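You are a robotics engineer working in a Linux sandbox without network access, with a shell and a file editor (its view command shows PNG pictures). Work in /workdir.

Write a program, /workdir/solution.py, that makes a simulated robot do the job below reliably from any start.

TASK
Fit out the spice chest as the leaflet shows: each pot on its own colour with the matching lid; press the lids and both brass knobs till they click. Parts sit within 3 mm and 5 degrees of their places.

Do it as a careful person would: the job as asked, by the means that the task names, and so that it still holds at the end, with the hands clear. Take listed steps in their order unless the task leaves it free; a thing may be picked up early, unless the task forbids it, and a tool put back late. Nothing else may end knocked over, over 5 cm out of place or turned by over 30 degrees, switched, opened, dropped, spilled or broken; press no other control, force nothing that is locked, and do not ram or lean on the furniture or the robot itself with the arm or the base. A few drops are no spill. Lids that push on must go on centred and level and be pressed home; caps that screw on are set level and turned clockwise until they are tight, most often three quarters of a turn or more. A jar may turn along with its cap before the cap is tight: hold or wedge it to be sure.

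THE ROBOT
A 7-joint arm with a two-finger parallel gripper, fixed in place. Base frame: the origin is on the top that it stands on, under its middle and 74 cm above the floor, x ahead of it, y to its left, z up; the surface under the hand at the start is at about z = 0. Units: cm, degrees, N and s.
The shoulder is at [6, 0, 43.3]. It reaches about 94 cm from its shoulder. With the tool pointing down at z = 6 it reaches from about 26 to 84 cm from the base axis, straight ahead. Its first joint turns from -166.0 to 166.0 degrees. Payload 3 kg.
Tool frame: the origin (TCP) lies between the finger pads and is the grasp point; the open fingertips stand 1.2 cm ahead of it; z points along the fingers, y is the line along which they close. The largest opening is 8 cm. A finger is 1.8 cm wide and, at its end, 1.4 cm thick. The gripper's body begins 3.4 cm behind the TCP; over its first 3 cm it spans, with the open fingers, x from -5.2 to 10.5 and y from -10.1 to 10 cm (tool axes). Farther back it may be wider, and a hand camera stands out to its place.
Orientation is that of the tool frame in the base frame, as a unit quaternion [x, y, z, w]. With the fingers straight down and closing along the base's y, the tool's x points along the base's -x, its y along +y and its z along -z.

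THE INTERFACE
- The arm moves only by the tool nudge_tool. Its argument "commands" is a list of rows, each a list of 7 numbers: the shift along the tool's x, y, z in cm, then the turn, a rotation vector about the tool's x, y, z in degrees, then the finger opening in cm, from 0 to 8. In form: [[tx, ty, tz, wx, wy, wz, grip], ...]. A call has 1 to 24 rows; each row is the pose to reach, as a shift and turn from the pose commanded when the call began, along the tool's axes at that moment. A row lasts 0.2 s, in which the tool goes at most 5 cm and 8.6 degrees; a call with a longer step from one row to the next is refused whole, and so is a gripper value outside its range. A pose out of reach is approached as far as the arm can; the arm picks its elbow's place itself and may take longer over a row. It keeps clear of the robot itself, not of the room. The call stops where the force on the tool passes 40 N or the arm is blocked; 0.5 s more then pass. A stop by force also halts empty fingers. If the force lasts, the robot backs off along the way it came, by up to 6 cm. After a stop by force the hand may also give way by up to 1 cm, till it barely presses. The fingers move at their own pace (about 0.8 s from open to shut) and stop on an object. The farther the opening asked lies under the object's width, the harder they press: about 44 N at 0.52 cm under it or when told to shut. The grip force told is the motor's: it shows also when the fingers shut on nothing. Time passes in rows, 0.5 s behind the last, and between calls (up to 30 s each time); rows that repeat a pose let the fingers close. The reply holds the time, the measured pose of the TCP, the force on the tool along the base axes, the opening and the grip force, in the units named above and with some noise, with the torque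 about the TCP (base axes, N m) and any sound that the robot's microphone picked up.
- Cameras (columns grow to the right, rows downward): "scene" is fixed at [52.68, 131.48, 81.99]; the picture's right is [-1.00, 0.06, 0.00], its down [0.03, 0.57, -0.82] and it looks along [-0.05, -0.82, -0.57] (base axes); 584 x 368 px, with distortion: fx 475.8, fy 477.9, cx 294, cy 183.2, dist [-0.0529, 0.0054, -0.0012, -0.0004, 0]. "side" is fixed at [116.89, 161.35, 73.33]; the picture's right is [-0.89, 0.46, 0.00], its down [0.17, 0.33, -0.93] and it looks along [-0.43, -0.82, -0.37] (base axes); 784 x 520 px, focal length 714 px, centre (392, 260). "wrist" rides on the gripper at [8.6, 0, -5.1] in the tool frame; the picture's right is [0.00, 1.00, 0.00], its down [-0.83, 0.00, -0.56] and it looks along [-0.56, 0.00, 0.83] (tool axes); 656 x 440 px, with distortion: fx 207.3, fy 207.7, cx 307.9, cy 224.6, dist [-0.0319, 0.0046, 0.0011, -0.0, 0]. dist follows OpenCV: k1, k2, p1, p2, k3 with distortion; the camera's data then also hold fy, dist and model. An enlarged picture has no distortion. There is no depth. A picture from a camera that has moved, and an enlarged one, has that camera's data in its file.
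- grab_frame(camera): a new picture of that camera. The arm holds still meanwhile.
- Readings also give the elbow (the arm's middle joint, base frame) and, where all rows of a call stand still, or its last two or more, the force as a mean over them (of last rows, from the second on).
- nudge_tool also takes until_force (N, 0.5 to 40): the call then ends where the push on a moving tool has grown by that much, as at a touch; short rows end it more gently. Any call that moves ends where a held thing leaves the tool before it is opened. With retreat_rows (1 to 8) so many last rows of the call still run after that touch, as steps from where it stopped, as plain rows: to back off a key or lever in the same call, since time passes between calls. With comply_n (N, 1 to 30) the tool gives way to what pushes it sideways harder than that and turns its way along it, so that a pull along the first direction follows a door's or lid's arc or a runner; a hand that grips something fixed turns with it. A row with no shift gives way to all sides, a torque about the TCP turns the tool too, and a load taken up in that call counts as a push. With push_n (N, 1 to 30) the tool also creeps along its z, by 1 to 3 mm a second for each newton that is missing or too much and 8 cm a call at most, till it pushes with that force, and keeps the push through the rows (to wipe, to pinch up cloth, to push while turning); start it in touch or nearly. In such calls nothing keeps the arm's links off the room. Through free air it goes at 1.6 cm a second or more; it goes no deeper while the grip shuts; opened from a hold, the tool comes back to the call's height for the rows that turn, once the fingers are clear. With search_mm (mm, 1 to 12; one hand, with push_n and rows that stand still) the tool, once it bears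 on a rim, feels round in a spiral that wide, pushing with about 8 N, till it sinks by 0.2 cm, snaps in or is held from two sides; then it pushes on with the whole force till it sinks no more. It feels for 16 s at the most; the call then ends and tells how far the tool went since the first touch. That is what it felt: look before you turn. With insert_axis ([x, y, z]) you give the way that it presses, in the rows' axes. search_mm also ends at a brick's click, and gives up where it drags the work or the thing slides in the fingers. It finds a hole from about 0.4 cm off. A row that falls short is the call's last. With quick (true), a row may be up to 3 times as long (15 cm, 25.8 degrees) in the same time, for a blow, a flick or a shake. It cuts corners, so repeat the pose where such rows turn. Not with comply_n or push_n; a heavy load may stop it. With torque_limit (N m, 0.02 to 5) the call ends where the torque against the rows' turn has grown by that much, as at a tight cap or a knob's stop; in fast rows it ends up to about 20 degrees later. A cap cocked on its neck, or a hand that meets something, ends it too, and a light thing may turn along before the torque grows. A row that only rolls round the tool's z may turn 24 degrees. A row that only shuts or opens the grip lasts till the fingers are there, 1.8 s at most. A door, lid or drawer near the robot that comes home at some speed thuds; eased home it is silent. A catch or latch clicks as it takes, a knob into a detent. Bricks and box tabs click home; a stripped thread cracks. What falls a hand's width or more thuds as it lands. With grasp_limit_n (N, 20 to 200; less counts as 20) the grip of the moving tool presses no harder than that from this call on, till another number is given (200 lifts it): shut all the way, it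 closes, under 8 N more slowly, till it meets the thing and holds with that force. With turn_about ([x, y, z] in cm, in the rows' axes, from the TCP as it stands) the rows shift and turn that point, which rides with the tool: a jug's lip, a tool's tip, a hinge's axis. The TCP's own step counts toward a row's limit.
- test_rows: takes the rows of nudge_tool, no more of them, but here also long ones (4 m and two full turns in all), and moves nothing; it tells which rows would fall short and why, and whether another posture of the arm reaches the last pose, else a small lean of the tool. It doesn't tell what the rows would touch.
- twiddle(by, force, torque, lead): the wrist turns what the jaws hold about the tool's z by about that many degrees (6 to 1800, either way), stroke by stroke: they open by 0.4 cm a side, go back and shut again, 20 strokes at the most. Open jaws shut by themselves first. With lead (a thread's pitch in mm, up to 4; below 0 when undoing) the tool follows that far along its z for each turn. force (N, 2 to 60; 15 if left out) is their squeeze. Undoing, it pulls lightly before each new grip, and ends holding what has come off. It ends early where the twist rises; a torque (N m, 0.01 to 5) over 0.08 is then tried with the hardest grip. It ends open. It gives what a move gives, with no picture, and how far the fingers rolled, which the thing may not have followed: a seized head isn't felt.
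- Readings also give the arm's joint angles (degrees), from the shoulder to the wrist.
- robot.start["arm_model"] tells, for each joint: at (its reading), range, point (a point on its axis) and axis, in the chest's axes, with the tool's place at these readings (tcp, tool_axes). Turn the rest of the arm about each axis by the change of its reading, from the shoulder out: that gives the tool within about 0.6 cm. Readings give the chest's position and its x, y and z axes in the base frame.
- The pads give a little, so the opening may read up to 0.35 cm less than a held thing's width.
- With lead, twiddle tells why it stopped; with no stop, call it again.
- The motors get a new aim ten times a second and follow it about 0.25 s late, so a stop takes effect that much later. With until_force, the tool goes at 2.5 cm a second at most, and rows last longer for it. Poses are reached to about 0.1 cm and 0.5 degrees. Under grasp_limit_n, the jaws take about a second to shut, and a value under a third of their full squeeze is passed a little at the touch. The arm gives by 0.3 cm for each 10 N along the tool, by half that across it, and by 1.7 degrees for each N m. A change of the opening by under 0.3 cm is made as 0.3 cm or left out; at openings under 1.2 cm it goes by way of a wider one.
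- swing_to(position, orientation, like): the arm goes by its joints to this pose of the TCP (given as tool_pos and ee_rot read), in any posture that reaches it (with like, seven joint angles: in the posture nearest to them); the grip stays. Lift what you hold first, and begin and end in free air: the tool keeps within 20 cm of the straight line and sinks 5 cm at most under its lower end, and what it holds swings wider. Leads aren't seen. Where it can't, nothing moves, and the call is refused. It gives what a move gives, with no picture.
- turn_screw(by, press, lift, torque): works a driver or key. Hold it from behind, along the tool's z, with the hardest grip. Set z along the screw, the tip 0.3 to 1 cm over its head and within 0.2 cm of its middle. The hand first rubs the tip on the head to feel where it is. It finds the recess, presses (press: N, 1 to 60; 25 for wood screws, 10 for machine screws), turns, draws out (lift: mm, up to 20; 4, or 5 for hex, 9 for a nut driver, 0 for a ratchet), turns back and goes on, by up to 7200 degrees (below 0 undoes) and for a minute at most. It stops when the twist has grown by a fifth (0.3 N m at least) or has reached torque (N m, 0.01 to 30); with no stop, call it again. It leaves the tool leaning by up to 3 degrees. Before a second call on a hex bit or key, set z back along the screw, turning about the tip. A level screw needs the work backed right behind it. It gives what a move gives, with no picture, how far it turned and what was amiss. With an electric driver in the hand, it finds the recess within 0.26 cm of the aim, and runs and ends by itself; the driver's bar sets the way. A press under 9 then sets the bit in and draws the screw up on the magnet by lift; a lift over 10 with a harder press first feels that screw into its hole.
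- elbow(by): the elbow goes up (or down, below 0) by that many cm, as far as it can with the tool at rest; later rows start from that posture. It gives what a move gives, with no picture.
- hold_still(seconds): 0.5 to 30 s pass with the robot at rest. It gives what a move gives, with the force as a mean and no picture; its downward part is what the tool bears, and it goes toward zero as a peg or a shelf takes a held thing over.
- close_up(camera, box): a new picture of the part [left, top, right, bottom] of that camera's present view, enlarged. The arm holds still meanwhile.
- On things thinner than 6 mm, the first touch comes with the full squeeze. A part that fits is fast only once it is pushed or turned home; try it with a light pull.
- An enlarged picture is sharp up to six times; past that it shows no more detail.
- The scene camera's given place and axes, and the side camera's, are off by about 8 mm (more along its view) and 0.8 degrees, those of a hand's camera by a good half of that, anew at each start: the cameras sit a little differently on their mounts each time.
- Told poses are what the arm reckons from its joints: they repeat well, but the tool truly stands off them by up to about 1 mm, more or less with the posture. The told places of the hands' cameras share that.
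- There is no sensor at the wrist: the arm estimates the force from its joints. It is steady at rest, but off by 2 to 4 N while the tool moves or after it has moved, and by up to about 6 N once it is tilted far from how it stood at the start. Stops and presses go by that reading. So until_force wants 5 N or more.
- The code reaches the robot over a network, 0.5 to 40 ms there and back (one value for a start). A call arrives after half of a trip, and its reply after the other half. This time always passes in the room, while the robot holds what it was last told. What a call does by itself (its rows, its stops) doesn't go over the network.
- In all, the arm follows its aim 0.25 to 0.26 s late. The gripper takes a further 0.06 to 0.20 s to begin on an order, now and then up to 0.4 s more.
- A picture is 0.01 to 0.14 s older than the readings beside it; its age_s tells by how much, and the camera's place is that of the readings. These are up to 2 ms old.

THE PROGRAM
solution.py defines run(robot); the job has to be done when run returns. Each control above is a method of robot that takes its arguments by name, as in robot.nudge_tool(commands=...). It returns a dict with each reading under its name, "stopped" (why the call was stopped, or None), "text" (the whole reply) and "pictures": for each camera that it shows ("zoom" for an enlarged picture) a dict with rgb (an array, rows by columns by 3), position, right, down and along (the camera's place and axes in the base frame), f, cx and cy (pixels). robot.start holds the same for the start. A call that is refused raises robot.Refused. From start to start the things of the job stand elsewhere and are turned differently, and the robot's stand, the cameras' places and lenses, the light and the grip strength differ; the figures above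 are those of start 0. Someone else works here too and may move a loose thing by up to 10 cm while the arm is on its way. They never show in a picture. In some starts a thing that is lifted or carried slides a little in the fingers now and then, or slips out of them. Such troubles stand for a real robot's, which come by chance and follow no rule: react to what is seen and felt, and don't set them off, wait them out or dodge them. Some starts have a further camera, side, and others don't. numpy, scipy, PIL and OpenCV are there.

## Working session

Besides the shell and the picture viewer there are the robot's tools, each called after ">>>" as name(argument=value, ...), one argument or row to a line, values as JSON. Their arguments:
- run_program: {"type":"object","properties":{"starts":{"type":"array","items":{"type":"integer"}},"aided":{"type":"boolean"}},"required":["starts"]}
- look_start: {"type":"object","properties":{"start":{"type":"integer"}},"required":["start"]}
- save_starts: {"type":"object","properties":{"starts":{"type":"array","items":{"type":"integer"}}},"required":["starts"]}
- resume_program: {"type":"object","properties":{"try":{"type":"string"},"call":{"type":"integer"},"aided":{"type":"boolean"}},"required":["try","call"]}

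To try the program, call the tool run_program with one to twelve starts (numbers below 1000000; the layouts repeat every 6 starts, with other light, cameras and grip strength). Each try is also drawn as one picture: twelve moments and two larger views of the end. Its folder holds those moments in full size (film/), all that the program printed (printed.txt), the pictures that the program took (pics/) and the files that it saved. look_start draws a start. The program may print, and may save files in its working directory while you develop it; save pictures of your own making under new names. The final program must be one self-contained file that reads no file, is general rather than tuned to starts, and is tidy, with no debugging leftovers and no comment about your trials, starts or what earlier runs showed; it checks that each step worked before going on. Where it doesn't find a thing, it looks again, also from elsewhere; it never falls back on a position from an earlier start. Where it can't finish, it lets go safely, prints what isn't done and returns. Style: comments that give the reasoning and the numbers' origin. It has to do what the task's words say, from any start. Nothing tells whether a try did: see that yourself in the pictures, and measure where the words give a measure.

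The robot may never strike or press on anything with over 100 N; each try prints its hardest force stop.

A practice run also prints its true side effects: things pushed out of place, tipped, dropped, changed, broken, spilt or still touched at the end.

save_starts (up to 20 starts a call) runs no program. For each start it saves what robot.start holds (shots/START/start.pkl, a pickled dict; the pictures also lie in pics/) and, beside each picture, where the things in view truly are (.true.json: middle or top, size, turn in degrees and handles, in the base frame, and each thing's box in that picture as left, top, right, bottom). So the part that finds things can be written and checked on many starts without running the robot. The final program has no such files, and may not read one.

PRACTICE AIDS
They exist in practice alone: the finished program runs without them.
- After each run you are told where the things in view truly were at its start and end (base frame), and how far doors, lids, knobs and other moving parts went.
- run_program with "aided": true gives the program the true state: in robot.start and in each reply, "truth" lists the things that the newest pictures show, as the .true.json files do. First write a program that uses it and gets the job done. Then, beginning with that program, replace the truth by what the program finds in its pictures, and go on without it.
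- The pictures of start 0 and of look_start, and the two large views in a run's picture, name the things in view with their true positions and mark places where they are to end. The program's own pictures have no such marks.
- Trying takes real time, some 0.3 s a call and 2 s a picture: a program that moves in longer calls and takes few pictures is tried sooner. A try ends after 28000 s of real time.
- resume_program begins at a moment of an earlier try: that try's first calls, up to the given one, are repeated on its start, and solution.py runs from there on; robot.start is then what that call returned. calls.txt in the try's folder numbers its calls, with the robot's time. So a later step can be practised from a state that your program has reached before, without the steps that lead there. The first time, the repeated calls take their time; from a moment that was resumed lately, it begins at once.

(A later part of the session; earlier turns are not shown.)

```bash
cd /workdir; for s in 75 77 81; do echo == $s; cat runs/045_start$s/printed.txt | uniq -c; ls runs/045_start$s; wc -l runs/045_start$s/calls.txt; done; cat dev/q2.py; cat dev/x28.py; cat dev/wrap.py
```

```text
== 75
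      1 brown pot: it slipped out of the fingers
      1 white lid: it slipped out of the fingers
      1 white lid: there is no room for the hand
      1 the white lid isn't to be seen
      1 Not done: white lid, cover, first knob, second knob
calls.txt
film
film.png
pics
printed.txt
solution.py
989 runs/045_start75/calls.txt
== 77
      1 white pot: things aren't as they were last seen
     11 white pot: there is no room for the hand
      1 Not done: white pot, brown lid, yellow lid, red lid, black lid, green lid, white lid, cover, first knob, second knob
calls.txt
film
film.png
pics
printed.txt
solution.py
521 runs/045_start77/calls.txt
== 81
      1 white pot: things aren't as they were last seen
     11 white pot: there is no room for the hand
      1 Not done: white pot, brown lid, yellow lid, red lid, black lid, green lid, white lid, cover, first knob, second knob
calls.txt
film
film.png
pics
printed.txt
solution.py
504 runs/045_start81/calls.txt
from lib import *
from p2 import setup
job,S=setup(2); A=S.arm
for z in (3,5):
    out=[]
    for lean in (40,50,55,60,65,70,75):
        r=80
        while A.posture(hand_pose(A.shoulder+(r+.1)*toward(29)+z*UP,209,lean)) is not None: r+=.1
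        out.append((lean,round(r,1)))
    print(z,out)
import glob,pickle
print([ (np.round(pickle.load(open(f,'rb'))['chest position'],2).tolist()) for f in sorted(glob.glob('../shots/*/start.pkl'))[:8]], A.points[:2])
def _run(robot):
    import re
    A=Arm(robot)
    A.swing(hand_pose((40,5,25),0,30)); A.swing(hand_pose((28,7,16),10,54))
    for op in (3.2,2.4):
      A.set_grip(op)
      for lean in (54,48,42):
        for yaw in (-15,-7.5,0,7.5,15,22.5,30):
            sin,cos=np.sin(np.radians(lean)),np.cos(np.radians(lean))
            def tool(x,y=6.03): return upright(x,y,0,yaw)@hand_pose((0.3*sin,0,.75+1.2*cos+.9*sin),0,lean)
            try: A.raise_elbow(); A.swing(raised(tool(15.2)@BACK,4))
            except Exception as e: log('X',op,lean,yaw,'no swing'); continue
            out=[]
            for x in (16,15.5,15.2,14.8,14.4):
                t=robot.test_rows(commands=A.rows([tool(x)@BACK,tool(x)]))
                t=t if isinstance(t,str) else t['text']
                m=re.findall(r'short by ([0-9.]+) cm',t); out.append(m[-1] if m else '-')
            log('X',op,lean,yaw,' '.join(out))
    A.swing(hand_pose((28,7,20),10,54))
def print(*a,**k):
    if k: _print(*a,**k)

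# ======== dev wrapper
import pickle, time, traceback, os
np.set_printoptions(precision=2, suppress=True, linewidth=220)
def log(*a):
    if a[0] in('TROUBLE','CRAMPED'): _dump()
    with open('log.txt','a') as f: print(*a,file=f)
def P(p):
    if p is None: return 'None'
    if p[2,2]<0: return '(%.2f %.2f %.2f y%.1f l%.1f)'%(*p[:3,3],wrap(yaw_of(p)),np.degrees(np.arcsin(np.clip(p[2,0],-1,1))))
    return '(%.2f %.2f %.2f y%.2f t%.1f)'%(*p[:3,3],wrap(yaw_of(p)),tilt_of(p))
def Q(s,p):
    if p is None: return 'None'
    a=p[:3,0] if s.period else p[:3,2]
    return '(%.1f %.1f %.1f h%.0f e%.0f t%.0f)'%(*s.middle(p),heading(a),np.degrees(np.arcsin(np.clip(a[2],-1,1))),tilt_of(p))
_ji=Job.__init__
def _jinit(self,r):
    global _J; _J=self; _ji(self,r)
Job.__init__=_jinit
def _dump():
    S=_J.scene; pickle.dump(dict(things=[(t.name,_nm(t.shape),t.pose,t.fallen,t in S.fitted) for t in S.things],table=S.table,woods=S.woods,error=S.camera.error,failed=_J.planner.failed,joints=S.arm.joints,pose=S.arm.pose,opening=S.arm.opening),open('state%d.pkl'%_R.n,'wb'))
def _nm(s): return next((k for k,v in globals().items() if v is s),'?')
_V=[]; _F=[]
_vi=View.__init__
def _vinit(self,picture,camera,hand):
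    _vi(self,picture,camera,hand); self.n=len(_V)
    _V.append(dict({k:v for k,v in picture.items() if k!='rgb'},png=cv2.imencode('.png',picture['rgb'])[1],camera=camera,tool=hand.pose,opening=_R.op))
View.__init__=_vinit
def _wrapfit(_fit):
  def fit(view,shape,pose,*a,**k):
    r=_fit(view,shape,pose,*a,**k)
    who=[f.name for f in traceback.extract_stack(limit=4)][:-1]; who=[w for w in who if w[0]!='<'][-1]
    if who=='best': who=[f.name for f in traceback.extract_stack(limit=6)[:-1] if f.name[0]!='<'][-2]
    if who=='best_fit' or who=='fit_held' and _fit.__name__=='fit' or who in('fit_tumbled','search_fallen','improved'): return r
    kk=dict(zip(('give','reach','others','pivot'),a),**k); kk['others']=[(_nm(o.shape),o.pose) for o in kk.get('others',())]
    _F.append((view.n,_nm(shape),pose,kk,tuple(r),who))
    if not(who in('fit_held','fit_held_divider','fit_resting') or who in('search','sight_base') and (view.dist.any() or who=='sight_base') or who=='review' and (r[1]>.45 or r[2]<.8)): log('   fit v%d'%view.n,who,_nm(shape),P(r[0]),'s%.2f v%.2f'%r[1:],'d',offset(pose,r[0]))
    return r
  return fit
fit=_wrapfit(fit); best_fit=_wrapfit(best_fit)
_ft=fit_tumbled
def fit_tumbled(view,shape,pose,others):
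    r=_ft(view,shape,pose,others); _F.append((view.n,_nm(shape),pose,dict(others=[(_nm(o.shape),o.pose) for o in others]),tuple(r),'tumbled')); return r
class _Rob:
    def __init__(s,r): s.r=r; s.start=r.start; s.Refused=r.Refused; s.op=8; s.n=0
    def __getattr__(s,name):
        def f(**k):
            s.n+=1
            try: r=getattr(s.r,name)(**k)
            except s.Refused as e: log('  #%d REFUSED'%s.n,name,e); raise
            if 'tool_pos' in r and name not in('grab_frame','close_up'):
                s.op=r['opening']; p=frame(r['tool_pos'],Rotation.from_quat(r['ee_rot']).as_rotvec(degrees=True))
                ex={a:b for a,b in r.items() if not a.startswith(('joints allow','mean ','stop')) and a not in('stopped','text','time_s','tool_pos','ee_rot','force','moment','opening','gripper_force','joint angles','elbow','chest position','chest axes','pictures','truth')}
                log('  #%d'%s.n,name[:5],len(k.get('commands',())),{a:b for a,b in k.items() if a not in('commands','position','orientation','like')} or '',P(p),'F',r['force'],'M',r['moment'],'op',r['opening'],r['gripper_force'],'t',r['time_s'],np.round(r['joint angles']).astype(int) if name=='swing_to' else '',(r['stopped'] or '').replace('stopped in ','').replace('the force on the tool changed by as much','touch')[:44],ex or '')
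                with open('texts.txt','a') as g: print('#%d'%s.n,r['text'],file=g)
            elif name=='test_rows': log('  #%d test'%s.n,r['text'][:150])
            return r
        return f
_run=run
def run(robot):
    global _R
    _R=_Rob(robot); t=time.time()
    try: _run(_R)
    except Exception: log(traceback.format_exc()); print(traceback.format_exc().splitlines()[-1])
    log('real %.0f cpu %.0f views %d'%(time.time()-t,time.process_time(),len(_V)))
    for i in range(0,len(_V),20): pickle.dump(_V[i:i+20],open('views%03d.pkl'%i,'wb'))
    pickle.dump(_F,open('fits.pkl','wb'))
_print=print; _seen=set()
def print(*a,**k):
    if k or a not in _seen: _print(*a,**k)
    if not k: _seen.add(a)
```

```bash
cd /workdir; cat src/a_geom.py
```

```text
"""Fits out the spice chest in the leaflet's order: dividers, pots, lids, cover, brass knobs.

Each thing is known by its shape. The same shape is matched to the edges in the hand camera's
pictures (on the table, in the fingers and in the chest) and keeps the hand clear of it.
Units are cm, degrees and N. A pose is a 4 x 4 matrix in the base frame.
"""
from collections import Counter
from functools import lru_cache
from itertools import product
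from typing import NamedTuple

import cv2
import numpy as np
from scipy.optimize import least_squares, linear_sum_assignment
from scipy.spatial.distance import cdist
from scipy.spatial.transform import Rotation

# ---------------------------------------------------------------------------------- geometry

UP = np.array([0.0, 0.0, 1.0])
norm = np.linalg.norm


def frame(shift=(0, 0, 0), turn=(0, 0, 0)):
    """The pose with this origin and this rotation vector."""
    pose = np.eye(4)
    pose[:3, :3] = cv2.Rodrigues(np.radians(np.array(turn, float)))[0]
    pose[:3, 3] = shift
    return pose


def upright(x, y, z=0.0, yaw=0.0):
    return frame((x, y, z), (0, 0, yaw))


def hand_pose(point, yaw, lean=0.0):
    """The tool pointing down, its camera looking towards `yaw`; a lean lifts the camera's side."""
    return frame(point, (0, 0, yaw)) @ frame(turn=(0, 180 + lean, 0))


def raised(pose, by):
    return frame((0, 0, by)) @ pose


def inverse(pose):
    return np.linalg.inv(pose)


def apply(pose, points):
    return np.asarray(points, float) @ pose[:3, :3].T + pose[:3, 3]


def offset(first, second):
    """Shift and rotation vector that lead from the first pose to the second, in the first's axes."""
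    step = inverse(first) @ second
    return np.r_[step[:3, 3], Rotation.from_matrix(step[:3, :3]).as_rotvec(degrees=True)]


def wrap(angle, period=360.0):
    return (angle + period / 2) % period - period / 2


def heading(vector):
    return np.degrees(np.arctan2(vector[1], vector[0]))


def toward(angle):
    return np.array([np.cos(np.radians(angle)), np.sin(np.radians(angle)), 0.0])


def yaw_of(pose):
    """Heading of a pose, taken from its y axis, which stays level when the hand leans."""
    return heading(pose[:3, 1]) - 90


def tilt_of(pose):
    return np.degrees(np.arccos(np.clip(pose[2, 2], -1, 1)))


def apart(first, second):
    """Level distance between two poses."""
    return norm(first[:2, 3] - second[:2, 3])


def is_near(first, second):
    """Whether two poses agree to 5 mm or 5 degrees, which is less than the open fingers leave free."""
    return norm(offset(first, second) / (1, 1, 1, 10, 10, 10)) < 0.5


def spaced(low, high, step):
    return np.linspace(low, high, int(np.ceil((high - low) / step)) + 1)


def around(radius, step):
    """Level shifts in a honeycomb of that radius, the shortest first."""
    counts = range(-int(2 * radius / step), int(2 * radius / step) + 1)
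    shifts = [step * (i * toward(0) + j * toward(60)) for i in counts for j in counts]
    return sorted((shift for shift in shifts if norm(shift) < 1.001 * radius), key=norm)


# ------------------------------------------------------------------------------------ shapes

class Solid:
    """A box or an upright cylinder, given by its extents along the axes of `pose`."""

    def __init__(self, x, y, z, is_round=False, pose=np.eye(4)):
        low, high = np.sort([x, y, z], axis=1).T
        self.half = (high - low) / 2
        self.pose = pose @ frame((low + high) / 2)
        self.back = inverse(self.pose)
        self.is_round = is_round

    def distance(self, points):
        local = apply(self.back, points)
        over = np.abs(local) - self.half
        if self.is_round:
            over = np.c_[norm(local[:, :2], axis=1) - self.half[0], over[:, 2]]
        return norm(np.maximum(over, 0), axis=1) + np.minimum(over.max(axis=1), 0)

    def hides(self, points, eye, grown):
        """Which sight lines pass through the solid, grown by that much on all sides."""
        start, half = apply(self.back, eye), self.half + grown
        ray = apply(self.back, points) - start + 1e-9
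        ends = np.stack([(-half - start) / ray, (half - start) / ray])
        enter, leave = ends.min(axis=0).max(axis=1), ends.max(axis=0).min(axis=1)
        if self.is_round:
            square, along = (ray[:, :2] ** 2).sum(axis=1), ray[:, :2] @ start[:2]
            root = np.sqrt(np.maximum(along ** 2 - square * (start[:2] @ start[:2] - half[0] ** 2), 0))
            enter = np.maximum(enter, (-along - root) / square)
            leave = np.minimum(leave, (-along + root) / square)
        return (enter > 0) & (enter < np.minimum(leave, 1))

    def skin(self, step):
        """Points all over the surface."""
        grid = np.stack(np.meshgrid(*[spaced(-h, h, step) for h in self.half]), -1).reshape(-1, 3)
        grid = grid[np.isclose(np.abs(grid), self.half).any(axis=1)]
        if self.is_round:
            grid[:, :2] /= np.maximum(norm(grid[:, :2], axis=1) / self.half[0], 1)[:, None]
        return apply(self.pose, grid)


def block(half_x, half_y, low, high):
    return Solid((-half_x, half_x), (-half_y, half_y), (low, high))


def cylinder(radius, low, high, x=0.0, y=0.0):
    return Solid((x - radius, x + radius), (y - radius, y + radius), (low, high), is_round=True)


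def line(start, end, step=0.5):
    """An edge, as rows of a point and the edge's direction there."""
    start, span = np.array(start, float), np.subtract(end, start)
    count = max(3, int(norm(span) / step))
    points = start + span * ((np.arange(count) + 1) / (count + 1))[:, None]
    return np.c_[points, np.tile(span / norm(span), (count, 1))]


def chain(corners, z, step=0.5):
    return np.vstack([line((*a, z), (*b, z), step) for a, b in zip(corners, corners[1:])])


def rectangle(left, right, near, far, z, step=0.5):
    return chain([(left, near), (right, near), (right, far), (left, far), (left, near)], z, step)


def ring(radius, z, x=0.0, y=0.0, count=48):
    angle = np.arange(count) * 2 * np.pi / count
    cos, sin = np.cos(angle), np.sin(angle)
    return np.c_[x + radius * cos, y + radius * sin, np.full(count, z), -sin, cos, np.zeros(count)]


def moved(pose, edges):
    return np.c_[apply(pose, edges[:, :3]), edges[:, 3:] @ pose[:3, :3].T]


class Shape:
    """A thing's solids and edges, about the middle of its foot.

    The edges at height `key` are its plainest outline from above. It looks the same after a
    turn by `period`; 0 stands for a round thing. Where the outline tells little from afar, `patch`
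    gives a mix of red, green and blue, points where that is strong and points where it is weak.
    """

    def __init__(self, solids, edges=(), key=0.0, period=0, grain=0.8, patch=None):
        self.solids, self.key, self.period, self.patch = solids, key, period, patch
        self.edges = np.vstack([np.empty((0, 6)), *edges])
        self.skin = np.vstack([solid.skin(grain) for solid in solids])
        self.height = self.skin[:, 2].max()
        self.radius = norm(self.skin[:, :2], axis=1).max()

    def middle(self, pose):
        return apply(pose, self.height / 2 * UP)

    def lowest(self, pose):
        return apply(pose, self.skin)[:, 2].min()

    def lying(self, pitch=0.0, roll=0.0):
        """Its pose on the table, with its middle over the origin, when it is tipped by these angles."""
        pose = frame(turn=(0, pitch, 0)) @ frame(turn=(roll, 0, 0)) @ frame(-self.height / 2 * UP)
        return raised(pose, -self.lowest(pose))

    def turned_over(self, pose):
        return pose @ frame(self.height * UP, (180, 0, 0))

    def spun_level(self, pose):
        """The same pose, with a round thing that is tipped spun till its y axis is level."""
        return pose @ upright(0, 0, 0, heading(-pose[2])) if not self.period and 15 < tilt_of(pose) < 165 else pose

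    def distance(self, pose, points):
        local = apply(inverse(pose), points)
        return np.min([solid.distance(local) for solid in self.solids], axis=0)

    def hides(self, pose, points, eye, grown):
        points, eye = apply(inverse(pose), points), apply(inverse(pose), eye)
        return np.any([solid.hides(points, eye, grown) for solid in self.solids], axis=0)

    def outline(self, pose, eye):
        """The edges that show from `eye`, with the cylinders' sides, in the base frame."""
        edges, local = [self.edges], apply(inverse(pose), eye)
        for solid in self.solids:
            middle, (radius, _, half) = solid.pose[:3, 3], solid.half
            away = norm((local - middle)[:2])
            # From nearly overhead a cylinder's sides shrink to nothing.
            if solid.is_round and half > 0.4 and away > radius + 0.25 * abs(local[2]):
                for sign in (-1, 1):
                    angle = heading(local - middle) + sign * np.degrees(np.arccos(radius / away))
                    side = middle + radius * toward(angle)
                    edges.append(line(side - half * UP, side + half * UP, half / 4))
        edges = moved(pose, np.vstack(edges))
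        return edges[~self.hides(pose, edges[:, :3], eye, -0.02)]


def nearest(shape, pose, other):
    """Of the poses in which the shape looks the same, the one that is turned most like the other."""
    turn = yaw_of(other) - yaw_of(pose)
    return pose @ upright(0, 0, 0, turn - wrap(turn, shape.period) if shape.period else turn)


class Thing:
    """A shape at a pose; the pose is None while it isn't known."""

    def __init__(self, shape, pose=None, name=""):
        self.shape, self.pose, self.name = shape, pose, name
        self.riders = []                      # the things that move with it
        self.lost_at = None                   # where it was before it went missing
        self.fallen = False                   # whether it may lie any way up, or on something
        self.lead = 0.0                       # by how much the last pictures favour its pose over the one turned over

    def shift_to(self, pose):
        for rider in self.riders:
            rider.pose = pose @ inverse(self.pose) @ rider.pose
        self.pose = pose

    @property
    def skin(self):
        return apply(self.pose, self.shape.skin)

    @property
    def middle(self):
        return self.shape.middle(self.pose)

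    def distance(self, points):
        return self.shape.distance(self.pose, points)


# The kit's sizes were measured in enlarged pictures that were rectified to the parts' faces.
SIDES = (-1, 1)
PITCH = 6.5                                   # from one compartment to the next
SPOTS = [(x * PITCH, y * PITCH / 2) for x in (-1, 0, 1) for y in SIDES]
FLOOR, WALL_TOP = 2.0, 4.2                    # heights in the base
PIN_X, PIN_HEIGHT = 12.5, 1.4                 # the pins: from the base's middle, and over the cover's tabs
DIVIDER_HEIGHT, RACK_FLOOR = 3.2, 0.5         # the dividers wait upright in a rack
POT_HEIGHT, PLUG = 5.0, 0.6                   # a lid's plug goes that deep into its pot
TAB = 0.4                                     # thickness of the cover's tabs, on which the knobs sit


def base_shape():
    solids = [block(13.8, 7.35, 0, FLOOR)]
    edges = [rectangle(-10.6, 10.6, -7.35, 7.35, WALL_TOP), rectangle(-9.5, 9.5, -6.25, 6.25, WALL_TOP)]
    edges += [ring(radius, FLOOR + 0.02, x, y, 32) for x, y in SPOTS for radius in (2.0, 2.6)]
    for s in SIDES:
        solids += [Solid((9.5 * s, 10.6 * s), (-7.35, 7.35), (0, WALL_TOP)),
                   Solid((-10.6, 10.6), (6.25 * s, 7.35 * s), (0, WALL_TOP)),
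                   Solid((10.0 * s, 13.8 * s), (-1.3, 1.3), (0, WALL_TOP))]
        edges += [chain([(10.6 * s, -w), (13.8 * s, -w), (13.8 * s, w), (10.6 * s, w)], z, step)
                  for w, z, step in ((1.3, WALL_TOP, 0.25), (7.35, FLOOR, 0.5))]
    return Shape(solids, edges, WALL_TOP, 180)


def divider_shape(half, notches, notched_edge):
    """A board 0.5 thick. Its notches are 0.6 wide and go half way through from its top (1) or foot (-1)."""
    z = DIVIDER_HEIGHT
    notch_heights = z / 2, z / 2 * (1 + notched_edge)
    cuts = [x + 0.3 * s for x in notches for s in SIDES]
    ends = [-half, *(cuts if notched_edge > 0 else ()), half]              # of the top's stretches
    edges = [line((x, -0.2, z), (x, 0.2, z), 0.06) for x in ends]
    edges += [line((half * s, -0.2, 0), (half * s, 0.2, 0), 0.06) for s in SIDES]
    for y in (-0.25, 0.25):
        edges += [line((a, y, z), (b, y, z), 0.25) for a, b in zip(ends[::2], ends[1::2])]
        edges += [line((-half, y, 0), (half, y, 0), 0.6)]
        edges += [line((half * s, y, 0), (half * s, y, z), 0.3) for s in SIDES]
        edges += [line(*((x, y, height) for height in notch_heights), 0.2) for x in cuts]
    return Shape([block(half, 0.25, 0, z)], edges, z, 180)


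def cover_shape():
    solids = [block(1.4, 7.35, 5.0, 5.4), cylinder(1.1, 5.4, 7.7)]
    edges = [rectangle(-10.6, 10.6, -7.35, 7.35, 5.4)]
    for s in SIDES:
        solids += [Solid((1.4 * s, 10.6 * s), (-7.35, 7.35), (0, 5.4)),
                   Solid((10.6 * s, 13.8 * s), (-1.3, 1.3), (0, TAB))]
        edges += [rectangle(1.4 * s, 10.1 * s, -6.85, 6.85, 5.4), ring(0.5, TAB, PIN_X * s, count=8),
                  chain([(10.6 * s, -1.3), (13.8 * s, -1.3), (13.8 * s, 1.3), (10.6 * s, 1.3)], TAB)]
    return Shape(solids, edges, 5.4, 180)


def leaflet_shape():
    """A sheet of 42 x 31 that leans back by 30 degrees, with its dark "from above" panel."""
    sheet = frame(turn=(60, 0, 0))
    edges = [rectangle(-21, 21, 0, 30.9, 0, 0.7), rectangle(6.3, 19.1, 1.45, 8.5, 0, 0.4)]
    solids = [Solid((-21, 21), (0, 30.9), (-0.5, 0), pose=sheet), Solid((-21, 21), (4, 18), (0, 5))]
    panel, paper = (moved(sheet, rectangle(6.3 - d, 19.1 + d, 1.45 - d, 8.5 + d, 0, 2.5))[:, :3] for d in (-0.8, 0.6))
    return Shape(solids, [moved(sheet, edge) for edge in edges], 0.0, 360, 3, ((0, -0.5, -0.5), panel, paper))


@lru_cache(maxsize=None)
def hand_shape(opening):
    """The hand in the tool frame: body, wrist, the box on its back, the camera, the fingers."""
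    solids = [block(2.0, 10.1, -6, -3.4), block(2.4, 10.3, -11.5, -6), cylinder(4.6, -30, -11),
              block(2.6, 9.2, -14.5, -11.5), Solid((-5.25, -2.4), (-1.7, 1.7), (-8.3, -4.4)),
              Solid((-1.3, 1.3), (-1.3, 1.3), (-1.3, 1.3), pose=frame((9.2, 0, -6.7), (0, -34, 0))),
              Solid((-3, 3), (-0.6, 0.6), (-0.5, 0.5), pose=frame((5.6, 0, -8.4), (0, -21, 0)))]
    for s in SIDES:
        pad = s * opening / 2
        solids += [Solid((-0.9, 0.9), (pad, pad + 1.4 * s), (-0.6, 1.2)),
                   Solid((-1.0, 1.0), (pad + 0.8 * s, pad + 2.0 * s), (-1.5, -0.6)),
                   Solid((-1.1, 1.1), (pad + 1.2 * s, pad + 2.6 * s), (-3.4, -1.5))]
    return Shape(solids)


BASE, COVER, LEAFLET = base_shape(), cover_shape(), leaflet_shape()
LONG_NOTCHES, SHORT_NOTCHES = ((-PITCH / 2, PITCH / 2), 1), ((0,), -1)
LONG, SHORT = DIVIDERS = divider_shape(9.85, *LONG_NOTCHES), divider_shape(6.6, *SHORT_NOTCHES)
NOTCHES = {LONG: LONG_NOTCHES, SHORT: SHORT_NOTCHES}
STRETCH = Shape([block(1, 0.25, 0, DIVIDER_HEIGHT)],                        # 2 cm of a divider's length
                [line((-1, y, z), (1, y, z), 0.06) for y in (-0.25, 0.25) for z in (0, DIVIDER_HEIGHT)], DIVIDER_HEIGHT)
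RIBS = [(slot + 0.32 * s, slot + 0.92 * s) for slot in (-4, 0, 4) for s in SIDES]
RACK = Shape([block(4.5, 5.3, 0, RACK_FLOOR)] + [Solid((-4.5, 4.5), rib, (0, 1.5)) for rib in RIBS],
             [rectangle(-4.5, 4.5, *rib, 1.5) for rib in RIBS] + [rectangle(-4.5, 4.5, -5.3, 5.3, RACK_FLOOR, 0.25)],
             1.5, 180)
POT = Shape([cylinder(2.2, 0, 0.25), cylinder(2.4, 0.25, POT_HEIGHT)],
            [ring(2.2, 0), ring(2.29, POT_HEIGHT)] + [ring(2.4, z) for z in (0.25, 1.2, 4.0, POT_HEIGHT)], POT_HEIGHT)
LID = Shape([cylinder(2.04, 0, PLUG), cylinder(2.45, PLUG, 0.9), cylinder(0.8, 0.9, 2.1)],
            [ring(1.94, 0), ring(2.04, 0), ring(2.45, PLUG), ring(2.45, 0.9, count=72),
             ring(0.8, 0.9, count=20), ring(0.7, 2.1, count=28)], 0.9)
PIN = Shape([cylinder(0.36, 0, 1.28), cylinder(0.28, 1.28, PIN_HEIGHT)],
            [ring(0.36, 1.28, count=12), ring(0.28, PIN_HEIGHT, count=24)], PIN_HEIGHT)
KNOB = Shape([cylinder(0.9, 0, 1.55), cylinder(0.7, 1.55, 1.75)],
             [ring(0.43, 0, count=16), ring(0.9, 0, count=32), ring(0.9, 1.55, count=32), ring(0.7, 1.75, count=32)],
             1.55, patch=((0.5, 0.5, -1), ring(0.45, 1, count=6)[:, :3], ring(2.2, 1, count=16)[:, :3]))
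# The robot's stand: a round foot, the plate that overhangs the table, the arm's foot and a post.
STAND = Shape([cylinder(12.5, 0, 6.5), Solid((-19, 14.7), (-13.2, 21), (6.5, 10.3)),
               cylinder(8.8, 10, 43, 6), cylinder(3, 10, 120, -13, 17)], grain=10)
# The leaflet stands at the back of the table, so all that lies behind it counts as wall.
WALL = Shape([Solid((-150, 150), (17, 150), (0, 150))], grain=150)

# The ways a part can come to lie on a level top, as pitch and roll. At 146 a lid rests on rim and knob.
LIES = {POT: [(0, 0), (90, 0), (180, 0)], KNOB: [(0, 0), (90, 0), (180, 0)], LID: [(0, 0), (146, 0), (180, 0)],
        LONG: [(0, 0), (0, 90), (90, 0), (0, -90), (-90, 0), (180, 0)], COVER: [(0, 0)]}
LIES[SHORT] = LIES[LONG]
PROPPED = {POT: [(45, 0)], LID: [(45, 0)], KNOB: [(45, 0)], LONG: [(0, 45), (0, -45)], SHORT: [(0, 45), (0, -45)]}
```

View /workdir/runs/045_start75/film.png

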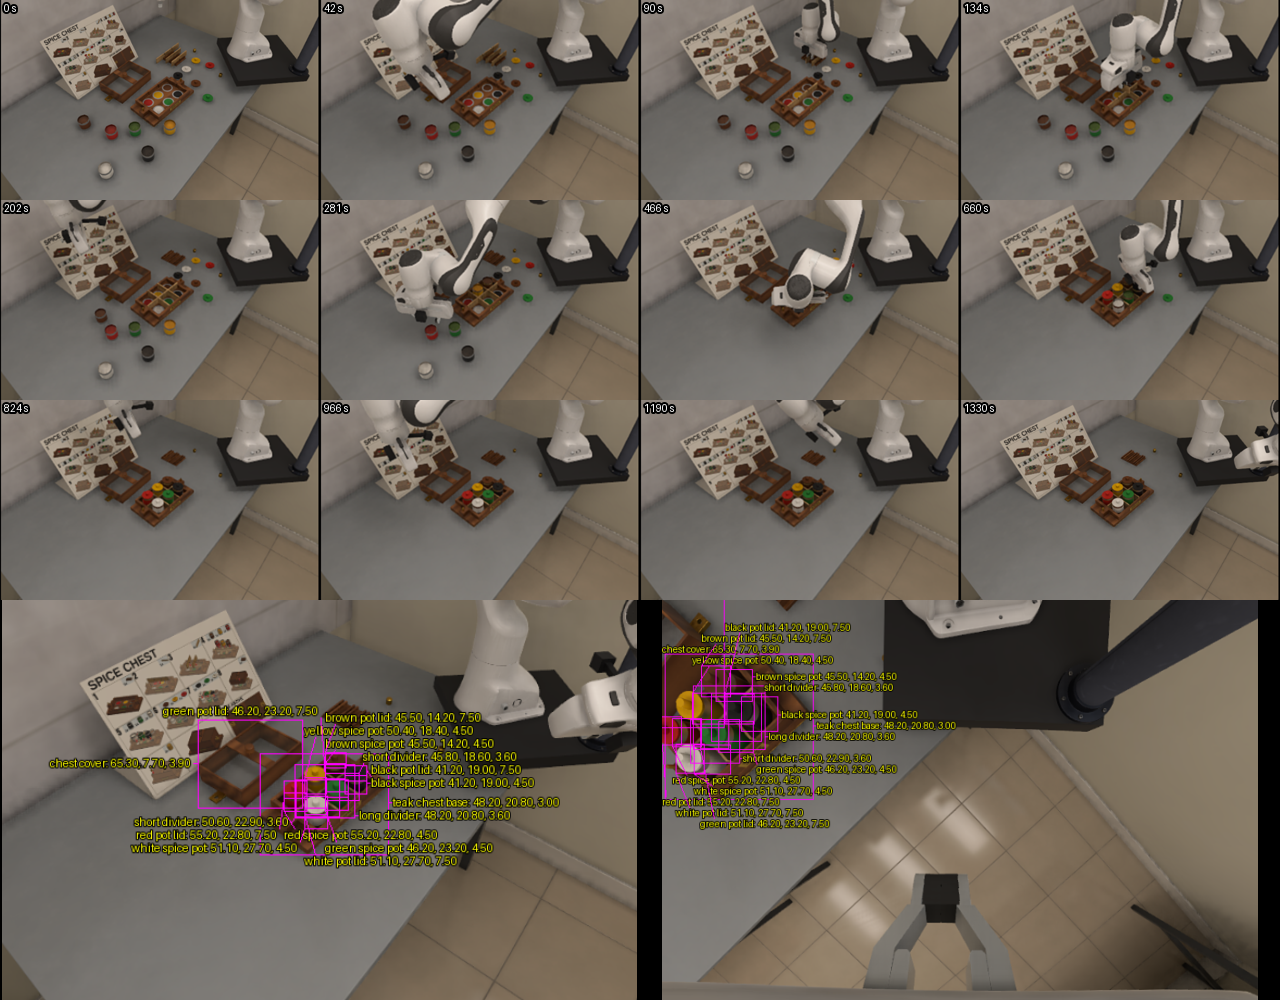

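```bash
cd /workdir; head -3 runs/045_start75/calls.txt | cut -c1-200; ls runs/045_start75/pics | wc -l; ls runs/045_start75/pics | tail -5; ls runs/045_start75/film; awk '{print $2,$3,$4}' runs/045_start75/calls.txt | tail -3; cat src/b_vision.py
```

```text
1 2.7 s swing_to
2 2.7 s grab_frame
3 6.1 s swing_to
1282
996_zoom.png
997_zoom.json
997_zoom.png
998_zoom.json
998_zoom.png
00_0s.png
01_42s.png
02_90s.png
03_134s.png
04_202s.png
05_281s.png
06_466s.png
07_660s.png
08_824s.png
09_966s.png
10_1190s.png
11_1330s.png
1328.8 s swing_to
1328.8 s grab_frame
1329.8 s nudge_tool


# ------------------------------------------------------------------------------------ vision

class Lens:
    """The projection of a picture, with the camera's pose (axes: right, down, along)."""

    def __init__(self, picture, camera):
        self.camera = camera
        self.size = np.array(picture["rgb"].shape[1::-1])
        self.focal = np.array([picture["f"], picture.get("fy", picture["f"])])
        self.centre = np.array([picture["cx"], picture["cy"]]) - 0.5
        self.dist = np.array(picture.get("dist", np.zeros(5)), float)

    @property
    def eye(self):
        return self.camera[:3, 3]

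    def project(self, points):
        local = apply(inverse(self.camera), points)
        depth = np.maximum(local[..., 2], 0.4 * norm(local[..., :2], axis=-1) + 1e-6)
        x, y = local[..., 0] / depth, local[..., 1] / depth
        k1, k2, p1, p2, k3 = self.dist
        r = x * x + y * y
        gain = 1 + r * (k1 + r * (k2 + r * k3))
        bent = [x * gain + 2 * p1 * x * y + p2 * (r + 2 * x * x), y * gain + p1 * (r + 2 * y * y) + 2 * p2 * x * y]
        return np.stack(bent, -1) * self.focal + self.centre


class View(Lens):
    """One picture of the hand camera; `hand` is the hand as it stood in it."""

    def __init__(self, picture, camera, hand):
        super().__init__(picture, camera)
        self.picture, self.hand = picture, hand
        self.rgb = picture["rgb"].astype(np.float32)
        # Taken against the brightness round it, an edge is as strong in the shade as in the light.
        smooth = cv2.GaussianBlur(self.rgb, (0, 0), 0.7) + 25
        self.tones = np.log(smooth)
        self.slopes = [slope / cv2.GaussianBlur(smooth, (0, 0), 7) for slope in slopes(smooth)]
        # Most of a picture is plain, so its median slope is the camera's grain.
        self.grain = 0.006 + 1.5 * np.median(norm(self.slopes[0][::4, ::4], axis=2))
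        self.heeded = np.pad(np.ones(self.size[::-1] - 8, np.uint8), 4)    # where the picture tells anything
        self.likely = np.ones_like(self.heeded)                            # where edges may be the sought thing's

    def read(self, mask, pixels):
        columns, rows = np.moveaxis(np.clip(np.rint(pixels), 0, self.size - 1).astype(int), -1, 0)
        return mask[rows, columns] > 0

    def heeds(self, pixels):
        return self.read(self.heeded, pixels)

    def ignore(self, things):
        """From now on passes over whatever lies within 3.5 mm of these things' outlines."""
        for thing in things:
            points = thing.shape.outline(thing.pose, self.eye)[:, :3]
            points = points[self.shows(points, things)]
            for pixel, radius in zip(self.project(points), 0.35 * self.focal[0] / norm(points - self.eye, axis=1)):
                cv2.circle(self.heeded, np.rint(pixel).astype(int).tolist(), round(radius), 0, -1)

    def keep_to(self, low, high):
        """From now on sees no edge more than 5 pixels from a colour between these hues."""
        hue = hues(cv2.GaussianBlur(self.rgb, (0, 0), 1.5))
        alike = ((low < hue) & (hue < high)).all(axis=2)
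        self.likely = cv2.dilate(cv2.erode(alike.astype(np.uint8), np.ones((3, 3))), np.ones((13, 13)))
        self.slopes = [slope * self.likely[..., None] for slope in self.slopes]

    def shows(self, points, others=()):
        """Which points lie in the picture, hidden neither by the hand nor by the other things."""
        shown = self.heeds(self.project(points)) & ~self.hand.shape.hides(self.hand.pose, points, self.eye, 0.05)
        for other in others:
            shown &= ~other.shape.hides(other.pose, points, self.eye, -0.02)
        return shown

    def colours(self, points):
        return sample(self.rgb, self.project(points)[None])[0]

    def normals(self, edges):
        """Where edges lie in the picture, and the unit vectors across them."""
        pixels = self.project(edges[..., :3])
        along = self.project(edges[..., :3] + 0.01 * edges[..., 3:]) - pixels
        return pixels, along[..., ::-1] * (1, -1) / (norm(along, axis=-1, keepdims=True) + 1e-12)

    def crossings(self, pixels, normals, width):
        """The picture's edges up to `width` pixels along each normal: distances and weights (0 to 1)."""
        steps = np.arange(-np.ceil(width) - 1, np.ceil(width) + 1.1, 0.5)
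        places = pixels[:, None] + normals[:, None] * steps[:, None]
        sideways = (normals[:, ::-1] * (1, -1))[:, None]
        dx, dy = (sum(sample(slope, places + k * sideways, cv2.INTER_CUBIC) for k in (-1.2, 0, 1.2)) / 3
                  for slope in self.slopes)
        nx, ny = normals[:, :1, None], normals[:, 1:, None]
        across, along = norm(dx * nx + dy * ny, axis=2), norm(dx * ny - dy * nx, axis=2)[:, 1:-1]
        before, here, after = across[:, :-2], across[:, 1:-1], across[:, 2:]
        peak = (here > before) & (here >= after)
        vertex = 0.25 * (before - after) / np.minimum(before - 2 * here + after, -1e-9)
        return steps[1:-1] + peak * vertex, peak * here ** 2 / (here ** 2 + 4 * along ** 2 + self.grain ** 2)


def hues(rgb):
    """How warm a colour is, and how much greener than the dividers' pale wood, be that matt or shining."""
    return np.log(rgb + 1) @ np.transpose([(1, 0, -1), (-0.65, 1, -0.35)])


def slopes(image):
    return [cv2.Sobel(image, cv2.CV_32F, dx, 1 - dx) / 8 for dx in (1, 0)]


def sample(image, pixels, method=cv2.INTER_LINEAR):
    return cv2.remap(image, pixels.astype(np.float32), None, method, borderMode=cv2.BORDER_REPLICATE)


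# How far a fit may shift and turn a thing along and about x, y and z (standard deviations).
STANDING = (3, 3, 0.001, 0.001, 0.001, 10)
NEARLY_STANDING = (1, 1, 0.1, 0.3, 0.3, 3)
NEARLY_LEVEL = (1, 1, 0.03, 0.001, 0.001, 3)
FREE = (1, 1, 0.5, 5, 5, 5)
TUMBLED = (1, 1, 1.5, 20, 20, 20)

# Shares of an outline that meet edges: a true fit has 0.6 to 0.9, a chance one under 0.45.
FAINT, PLAIN, SURE = 0.45, 0.53, 0.72
FREEDOM = 0.05          # what a fit gains by chance when it is free to tip and rise
HIDDEN = 0.25           # with less of its outline in view, a picture tells nothing of a thing


class Fit(NamedTuple):
    pose: np.ndarray
    score: float        # the share of the outline in view that met an edge
    shown: float        # the share of the outline that was in view


def best(fits):
    return max(fits, key=lambda found: found.score, default=Fit(None, 0.0, 0.0))


def is_there(shape, found):
    """Whether a fit shows a thing where it was. Straight sides meet half their edges even when slid along."""
    return found.score > FAINT + (0.2 * found.shown if shape.period else 0)


def discounted(found):
    """Where a shape may lie any way up, even half of its outline can meet edges by chance."""
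    return found._replace(score=found.score * min(1, found.shown / 0.7) ** 0.7)


def fit(view, shape, pose, give=STANDING, reach=0.5, others=(), pivot=None):
    """Draws a shape's outline onto the picture's edges, from up to `reach` cm off.

    `give` holds for the axes of `pivot`, else for level ones at the shape's key outline.
    """
    pivot = upright(*apply(pose, shape.key * UP), yaw_of(pose)) if pivot is None else pivot
    local, change, stiffness = inverse(pivot) @ pose, np.zeros(6), np.diag(1 / np.square(give))
    for width in (reach, reach / 3):
        edges = shape.outline(pose, view.eye)
        shown = view.shows(edges[:, :3], others)
        if shown.sum() < 12:
            return Fit(pose, 0.0, 0.0)
        edges = edges[shown]
        points = edges[:, :3]
        pixels, normals = view.normals(edges)
        rates = np.stack([((view.project(points + 0.01 * axis) - pixels) * normals).sum(axis=1) / 0.01
                          for axis in pivot[:3, :3].T], axis=1)
        scale = np.median(norm(rates, axis=1))
        rates = np.c_[rates, np.radians(np.cross(apply(inverse(pivot), points) - change[:3], rates))]
        sharp = 0.6 + 0.015 * scale                    # the blur, and 0.15 mm of error in the sizes
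        wide = max(width * scale, 3 * sharp)
        distances, weights = view.crossings(pixels, normals, wide)
        step = np.zeros(6)
        # Each point is drawn to all edges near it, ever more narrowly; points with none drop out.
        for spread in np.geomspace(wide / 2, sharp, 8).tolist() + [sharp] * 3:
            pull = weights * np.exp(-0.5 * ((distances - (rates @ step)[:, None]) / spread) ** 2)
            total = pull.sum(axis=1) + 1e-9
            weighted = rates.T * total / (total + 0.3) / (2 * spread) ** 2
            step = np.linalg.solve(weighted @ rates + stiffness,
                                   weighted @ ((pull * distances).sum(axis=1) / total) - stiffness @ change)
        change = change + step
        pose = pivot @ frame(change[:3], change[3:]) @ local
    # Points that fall together in the picture count as one, and a small part of an outline may meet edges by chance.
    crowd = np.maximum(1 - cdist(pixels, pixels) / (0.3 * scale), 0).sum(axis=1)
    return Fit(pose, np.average(pull.max(axis=1), weights=1 / crowd) * min(1, shown.mean() / 0.3), shown.mean())


def best_fit(view, shape, pose, give=STANDING, reach=0.5, others=(), pivot=None):
    """The best of fits from all over the reach, since a shadow or a rim's second edge can trap a single one."""
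    found, middle = fit(view, shape, pose, give, reach, others, pivot), 0
    for radius, step in ((reach, 0.3), (reach / 4, reach / 8)) if found.shown > HIDDEN else ():
        found = best([found] + [fit(view, shape, frame(middle + shift) @ pose, give, 0.7 * step, others, pivot)
                                for shift in around(radius, step)])
        middle = (found.pose - pose)[:3, 3] * (1, 1, 0)
    return found


def by_edges(view, outlines, middle, span):
    """Rows of (match, x, y, index): the shifts, up to `span`, at which one of the outlines meets edges.

    Picture and outlines are cast onto the level plane through `middle`. An outline in that plane
    holds wherever it is shifted, one with depth only nearby. Edge directions are compared as
    doubled angles, so it doesn't matter which side is the brighter.
    """
    def cast(points):
        eye = view.eye
        return (eye - middle + (points - eye) * (eye[2] - middle[2]) / (eye[2] - points[:, 2:]))[:, :2]

    size = max(norm(cast(edges[:, :3]), axis=1).max() for edges in outlines)
    cell = 0.3 if size > 12 else 0.2 if size > 2 else 0.1
    rim = int(size / cell) + 2
    plane = level_grid(middle, int(span / cell) + rim, cell)
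    pixels = view.project(plane)
    tones = sample(view.tones, pixels)
    dx, dy = slopes(tones - cv2.GaussianBlur(tones, (0, 0), 2))            # without the soft shadows
    strength = (dx * dx + dy * dy).sum(axis=2) + np.float32(2 * view.grain) ** 2
    weight = view.read(view.heeded & view.likely, pixels) / strength
    fields = [cv2.GaussianBlur(part.sum(axis=2) * weight, (0, 0), 0.8) for part in (dx * dx - dy * dy, 2 * dx * dy)]
    found = []
    for index, edges in enumerate(outlines):
        points = cast(edges[:, :3])
        angles = 2 * np.radians(heading((cast(edges[:, :3] + 0.01 * edges[:, 3:]) - points).T) + 90)
        match = 0
        for field, values in zip(fields, (np.cos(angles), np.sin(angles))):
            kernel = np.zeros((2 * rim + 1, 2 * rim + 1), np.float32)
            np.add.at(kernel.T, tuple(np.rint(points.T / cell).astype(int) + rim), values)
            match = match + cv2.matchTemplate(field, kernel, cv2.TM_CCORR) / len(edges)
        rows, columns = np.nonzero((match == cv2.dilate(match, np.ones((7, 7)))) & (match > 0.12))
        found += [(match[r, c], *(plane[r + rim, c + rim] - middle)[:2], index) for r, c in zip(rows, columns)]
    return sorted(found, reverse=True)


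def by_patch(view, patch, poses, span, cell):
    """Rows of (contrast, x, y, index): the shifts of one of the poses at which a patch stands out on even ground."""
    mix, inside, outside = patch
    tone, centre = view.tones @ np.float32(mix), inside.mean(axis=0)
    places = level_grid(poses[0][:3, 3] + centre * UP, int(span / cell), cell)
    pixels = view.project(places)
    # Only places with the right tone are worth trying; OpenCV takes up to 32767 rows of them.
    places = places[view.heeds(pixels) & (sample(tone, pixels) > np.quantile(tone, 0.3) + 0.15)]
    places = places[::len(places) // 32000 + 1]
    found = []
    for index, pose in enumerate(poses if len(places) else ()):
        shifts = places - apply(pose, centre)
        inner, outer = (sample(tone, view.project(shifts[:, None] + apply(pose, points)))
                        for points in (inside, outside))
        contrast = inner.mean(axis=1) - inner.std(axis=1) - outer.mean(axis=1) - outer.std(axis=1)
        found += [(contrast[i], *shifts[i, :2], index) for i in np.flatnonzero(contrast > 0.15)]
    return sorted(found, reverse=True)


def level_grid(middle, count, cell):
    axis = np.arange(-count, count + 1) * cell
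    return middle + np.stack(np.broadcast_arrays(axis, axis[:, None], 0), -1)


def guesses(view, shape, middle, span, foot, count, others=()):
    """The likeliest upright poses of a shape within `span` of `middle`."""
    turned = [upright(*middle[:2], foot, yaw) for yaw in np.arange(0, shape.period or 1, 5 if shape.patch else 2.5)]
    centre = apply(turned[0], shape.key * UP)
    if shape.patch:
        found = by_patch(view, shape.patch, turned, span, min(0.8, shape.radius / 4))
    else:
        key = shape.edges[np.abs(shape.edges[:, 2] - shape.key) < 0.01]
        found = by_edges(view, [moved(pose, key) for pose in turned], centre, span)
    if found and others and not shape.period:
        # A round outline is some known thing's if the sight line through it ends on that thing.
        sights = centre + np.array(found)[:, 1:] * (1, 1, 0) - view.eye
        ends = view.eye - sights * view.eye[2] / sights[:, 2:]
        taken = np.any([other.shape.hides(other.pose, ends, view.eye, 0) for other in others], axis=0)
        found = [row for row, is_taken in zip(found, taken) if not is_taken]
    poses = [upright(x, y) @ turned[index] for _, x, y, index in found[:15 * count]]
    if not shape.patch:
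        # The rest of the outline tells the thing from others that share some of its lines.
        poses.sort(key=lambda pose: -likeness(view, shape, pose))
    kept = []
    for pose in poses:
        if all(apart(pose, other) > 1.2 or abs(wrap(yaw_of(pose) - yaw_of(other), shape.period or 1)) > 8
               for other in kept):
            kept.append(pose)
        if len(kept) == count:
            break
    return kept


def headings(shape, lie):
    """A lying pose at all headings, in steps that shift its corners by 0.5 cm. On end, a round thing has but one."""
    period = shape.period or (1 if abs(lie[2, 2]) > 0.99 else 360)
    return [upright(0, 0, 0, yaw) @ lie for yaw in np.arange(0, period, 30 / np.hypot(shape.radius, shape.height / 2))]


def fallen_guesses(view, shape, spots, span):
    """For each way that a shape can lie or lean, its likeliest poses within `span` of one of the spots."""
    for lie in (shape.lying(*angles) for angles in LIES[shape][:3] + PROPPED.get(shape, [])):
        poses, found = headings(shape, lie), []
        for spot in spots:
            outlines = [shape.outline(frame(spot) @ pose, view.eye) for pose in poses]
            found += [(match, frame(spot + (x, y, 0)) @ poses[index])
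                      for match, x, y, index in by_edges(view, outlines, spot + shape.middle(lie), span)[:10]]
        yield from (pose for _, pose in sorted(found, key=lambda row: -row[0])[:10])


def fit_tumbled(view, shape, pose, others):
    """A fit that is free in all ways."""
    def improved(found, starts):
        fits = [found] + [fit(view, shape, start, TUMBLED, 0.6, others, pivot) for start in starts]
        return max((fit(view, shape, rough.pose, TUMBLED, 0.2, others, pivot) for rough in fits),
                   key=lambda fine: discounted(fine).score)

    pivot, middle = upright(*shape.middle(pose)), frame(shape.height / 2 * UP)
    found = improved(best_fit(view, shape, pose, TUMBLED, 0.6, others, pivot), ())
    if shape in DIVIDERS:
        # A board's long edges fit as well when it is slid along, nearer or farther, or leans the other way.
        found = improved(found, [found.pose @ upright(x * side, 0) for x in (1, 2, 4, 6.5) for side in SIDES])
        sight = shape.middle(found.pose) - view.eye
        found = improved(found, [frame(share * sight) @ found.pose for share in (-0.12, -0.06, 0.06, 0.12)])
        found = improved(found, [found.pose @ middle @ frame(turn=(roll, 0, 0)) @ inverse(middle)
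                                 for roll in range(-75, 90, 15)])
    elif not shape.period:
        # A cylinder's sides fit as well when one end is propped up.
        found = improved(found, [shape.spun_level(found.pose) @ middle @ frame(turn=(0, pitch, 0)) @ inverse(middle)
                                 @ frame(shift * UP) for pitch in (-40, -20, 20, 40) for shift in (-0.4, 0, 0.4)])
    return found


def notch_lead(view, shape, pose, others):
    """How much plainer a divider's notches show where that pose has them than along its other edge."""
    def mark(edge):
        """The strongest change of tone along that edge: mostly over 0.4 at a notch, under 0.25 on plain wood."""
        marks, half = [], DIVIDER_HEIGHT / 2
        faces = [((0, half + edge * half), edge * UP)] + [((0.25 * s, half + edge), (0, s, 0)) for s in SIDES]
        for x, (place, normal) in product(notches, faces):
            points = apply(pose, line((x - 1.3, *place), (x + 1.3, *place), 0.1)[:, :3])
            sight = view.eye - points.mean(axis=0)
            if sight @ pose[:3, :3] @ normal > 0.35 * norm(sight) and view.shows(points, others).all():
                tones = cv2.blur(np.log(view.colours(points) + 25), (1, 5))
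                marks.append(norm(tones - np.linspace(tones[0], tones[-1], len(tones)), axis=1).max())
        return min(max(marks, default=0.25), 1)

    notches, notched_edge = NOTCHES[shape]
    return (mark(notched_edge) - mark(-notched_edge)) / 3


def fit_resting(view, shape, pose, floor, others, reach=0.3):
    """The fit nearest to a pose in which the shape rests on a level floor."""
    middle = shape.middle(pose)
    lie = max((shape.lying(*angles) for angles in LIES[shape]), key=lambda lie: lie[2, :3] @ pose[2, :3])
    # A picture tells distance poorly, so it is shifted along the sight line.
    goal = view.eye + (middle - view.eye) * (view.eye[2] - floor - shape.middle(lie)[2]) / (view.eye[2] - middle[2])
    turn = Rotation.align_vectors(UP, pose[:3, :3] @ lie[2, :3])[0].as_rotvec(degrees=True)
    return best_fit(view, shape, frame(goal, turn) @ frame(-middle) @ pose, STANDING, reach, others)


def sheen(view, pose):
    """How well a knob's sheen runs along that pose's axis, as it does on any polished cylinder: -1 to 1."""
    inside = np.vstack([line(point + 0.3 * UP, point + 1.3 * UP, 0.2) for point in ring(0.6, 0)[:, :3]])
    pixels, normals = view.normals(moved(pose, inside))
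    (dx, dy), (nx, ny) = (sample(slope, pixels[None])[0].T for slope in view.slopes), normals.T
    across, along = norm(dx * nx + dy * ny), norm(dx * ny - dy * nx)
    return (across - along) / (across + along + view.grain)


def fit_crosswise(view, found, floor, others):
    """From the side a knob looks square. Gives a better fit a quarter turn from that one, or None."""
    def merit(some):
        return some.score + 0.15 * sheen(view, some.pose)

    lies = [pose for angles in LIES[KNOB] for pose in headings(KNOB, KNOB.lying(*angles))]
    starts = [frame(KNOB.middle(found.pose) - KNOB.middle(lie)) @ lie for lie in lies]
    resting = max((fit_resting(view, KNOB, start, floor, others, 0.6) for start in starts), key=merit)
    crosswise = abs(resting.pose[:3, 2] @ found.pose[:3, 2]) < 0.7
    return resting if crosswise and merit(resting) + FREEDOM > merit(found) else None


def likeness(view, shape, pose):
    """A quick measure of how much of the outline has an edge within a few pixels."""
    pixels, normals = view.normals(shape.outline(pose, view.eye)[::3])
    inside, met = view.heeds(pixels), view.crossings(pixels, normals, 2)[1].max(axis=1)
    return (met ** 2 * inside).sum() / max(inside.sum(), 0.6 * len(inside))


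def fit_held(view, shape, pose, others):
    """The pose of a part in the fingers, and whether it has slid or tipped from the given one."""
    tool = view.hand.pose
    pads = upright(*apply(tool, (0, 0, 0.5)), yaw_of(tool))
    firm = best_fit(view, shape, pose, (0.08, 0.1, 0.05, 0.3, 0.3, 1), 0.2, others, pads)
    give = (0.5, 0.2, 0.5, 2, 8, 3)
    fits = [fit(view, shape, pads @ frame((0, 0, -drop), (0, pitch, 0)) @ inverse(pads) @ pose, give, 0.3, others, pads)
            for drop in (-0.3, 0, 0.3, 0.6, 0.9) for pitch in (0, -5, 5, -11, 11, -18, 18, -26, 26)]
    fits.sort(key=lambda found: -found.score)
    loose = best(fit(view, shape, found.pose, give, 0.15, others, pads) for found in fits[:5])
    # Along the sight line a small part is seen poorly, so it has to fit clearly better to count as slid.
    slid = loose.score > max(firm.score + 0.08, PLAIN) and loose.shown > 0.3
    log('   firm %.2f %.2f loose %.2f %.2f' % (firm[1:] + loose[1:]), 'v%d' % view.n, 'SLID' * int(slid))
    return (loose if slid else firm).pose, slid


def wood_end(view, pose, start, due):
    """Where the plain wood of a divider's top stops: at the first sharp edge from `start` on, else at `due`."""
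    xs = np.linspace(start, due + 4 * np.sign(due), 3000)
    points = apply(pose, np.outer(xs, (1, 0, 0)) + DIVIDER_HEIGHT * UP)
    way = np.cumsum(norm(np.gradient(view.project(points), axis=0), axis=1) * view.shows(points))
    picks = np.searchsorted(way, np.arange(0.5, way[-1], 0.5))         # two to a pixel
    if len(picks) < 8:
        return due
    colours = np.mean([view.colours(points[picks] + y * pose[:3, 1]) for y in np.linspace(-0.15, 0.15, 21)], axis=0)
    # Taking off the slope at a coarser scale leaves out soft shadows.
    fine, coarse = (norm(np.gradient(cv2.GaussianBlur(np.log(colours[None] + 25), (0, 0), blur)[0], axis=0), axis=1)
                    for blur in (2, 12))
    slope = 2 * (fine - coarse)
    peaks = (slope >= np.roll(slope, 1)) & (slope > np.roll(slope, -1)) & (slope > 0.03)
    return xs[picks[peaks.argmax()]] if peaks.any() else due


def fit_held_divider(look, shape, pose, eye):
    """The pose of a divider in the fingers, and whether it has slid or tipped from the given one.

    The camera is just over its near end and sees only its top; each end gets a picture of its own.
    The top's width roughly tells the near end's height. The sight line to the far end (or notch)
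    is flat: if that seems farther off than it can be, it stands higher.
    """
    given, sign = pose, np.sign(apply(inverse(pose), eye)[0])
    near, far = sign * np.array([9.85, -3.0] if shape is LONG else [6.6, -6.6])
    top = upright(0, 0, DIVIDER_HEIGHT)
    near_view, far_view = (look(apply(pose @ top, [(x - 1, 0, 0), (x + 1, 0, 0)])) for x in (near - 0.5 * sign, far))
    near_part, far_part = upright(near - sign, 0), upright(far + sign, 0)

    seen = best(fit(near_view, STRETCH, pose @ near_part @ upright(0, y), (0.001, 0.2, 1, 0.001, 0.001, 0.001), 0.15)
                for y in (0, -0.15, 0.15, -0.3, 0.3))
    _, aside, higher = offset(pose @ near_part, seen.pose)[:3]
    _, eye_y, eye_z = apply(inverse(pose @ top), eye)
    pose = pose @ upright(0, eye_y + (aside - eye_y) * eye_z / (eye_z - higher))
    pose = pose @ upright(wood_end(near_view, pose, near - 1.5 * sign, near) - near, 0)
    end = pose @ upright(near, 0)
    swung = [end @ upright(0, 0, 0, yaw) @ upright(-near, 0) @ far_part for yaw in (0, -0.7, 0.7, -1.4, 1.4)]
    seen = best(fit(far_view, STRETCH, start, (0.001,) * 5 + (1,), 0.2, pivot=end) for start in swung)
    pose = seen.pose @ inverse(far_part)

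    behind_pads = apply(far_view.hand.pose, (-1.5, 0, -0.2))
    (eye_x, _, eye_z), (pads_x, _, pads_z) = apply(inverse(pose @ top), [eye, behind_pads])
    seeming = wood_end(far_view, pose, eye_x + (pads_x - eye_x) * eye_z / (eye_z - pads_z), far)
    rise = eye_z * (seeming - far) / (seeming - eye_x)
    log('   near %.2f far %.2f score %.2f' % (higher, rise, seen.score), 'v%d' % near_view.n)
    # In a firm hold the ends' heights read true to 5 mm and 1 mm, its place to 2 mm and its turn to 0.3 degrees.
    along, *_, turn = offset(given, pose)
    slid = (np.abs([higher, rise, along, turn]) > (0.9, 0.15, 0.4, 0.8)).any()
    return raised(pose, np.clip(rise, -0.15, 0.5)), slid
```

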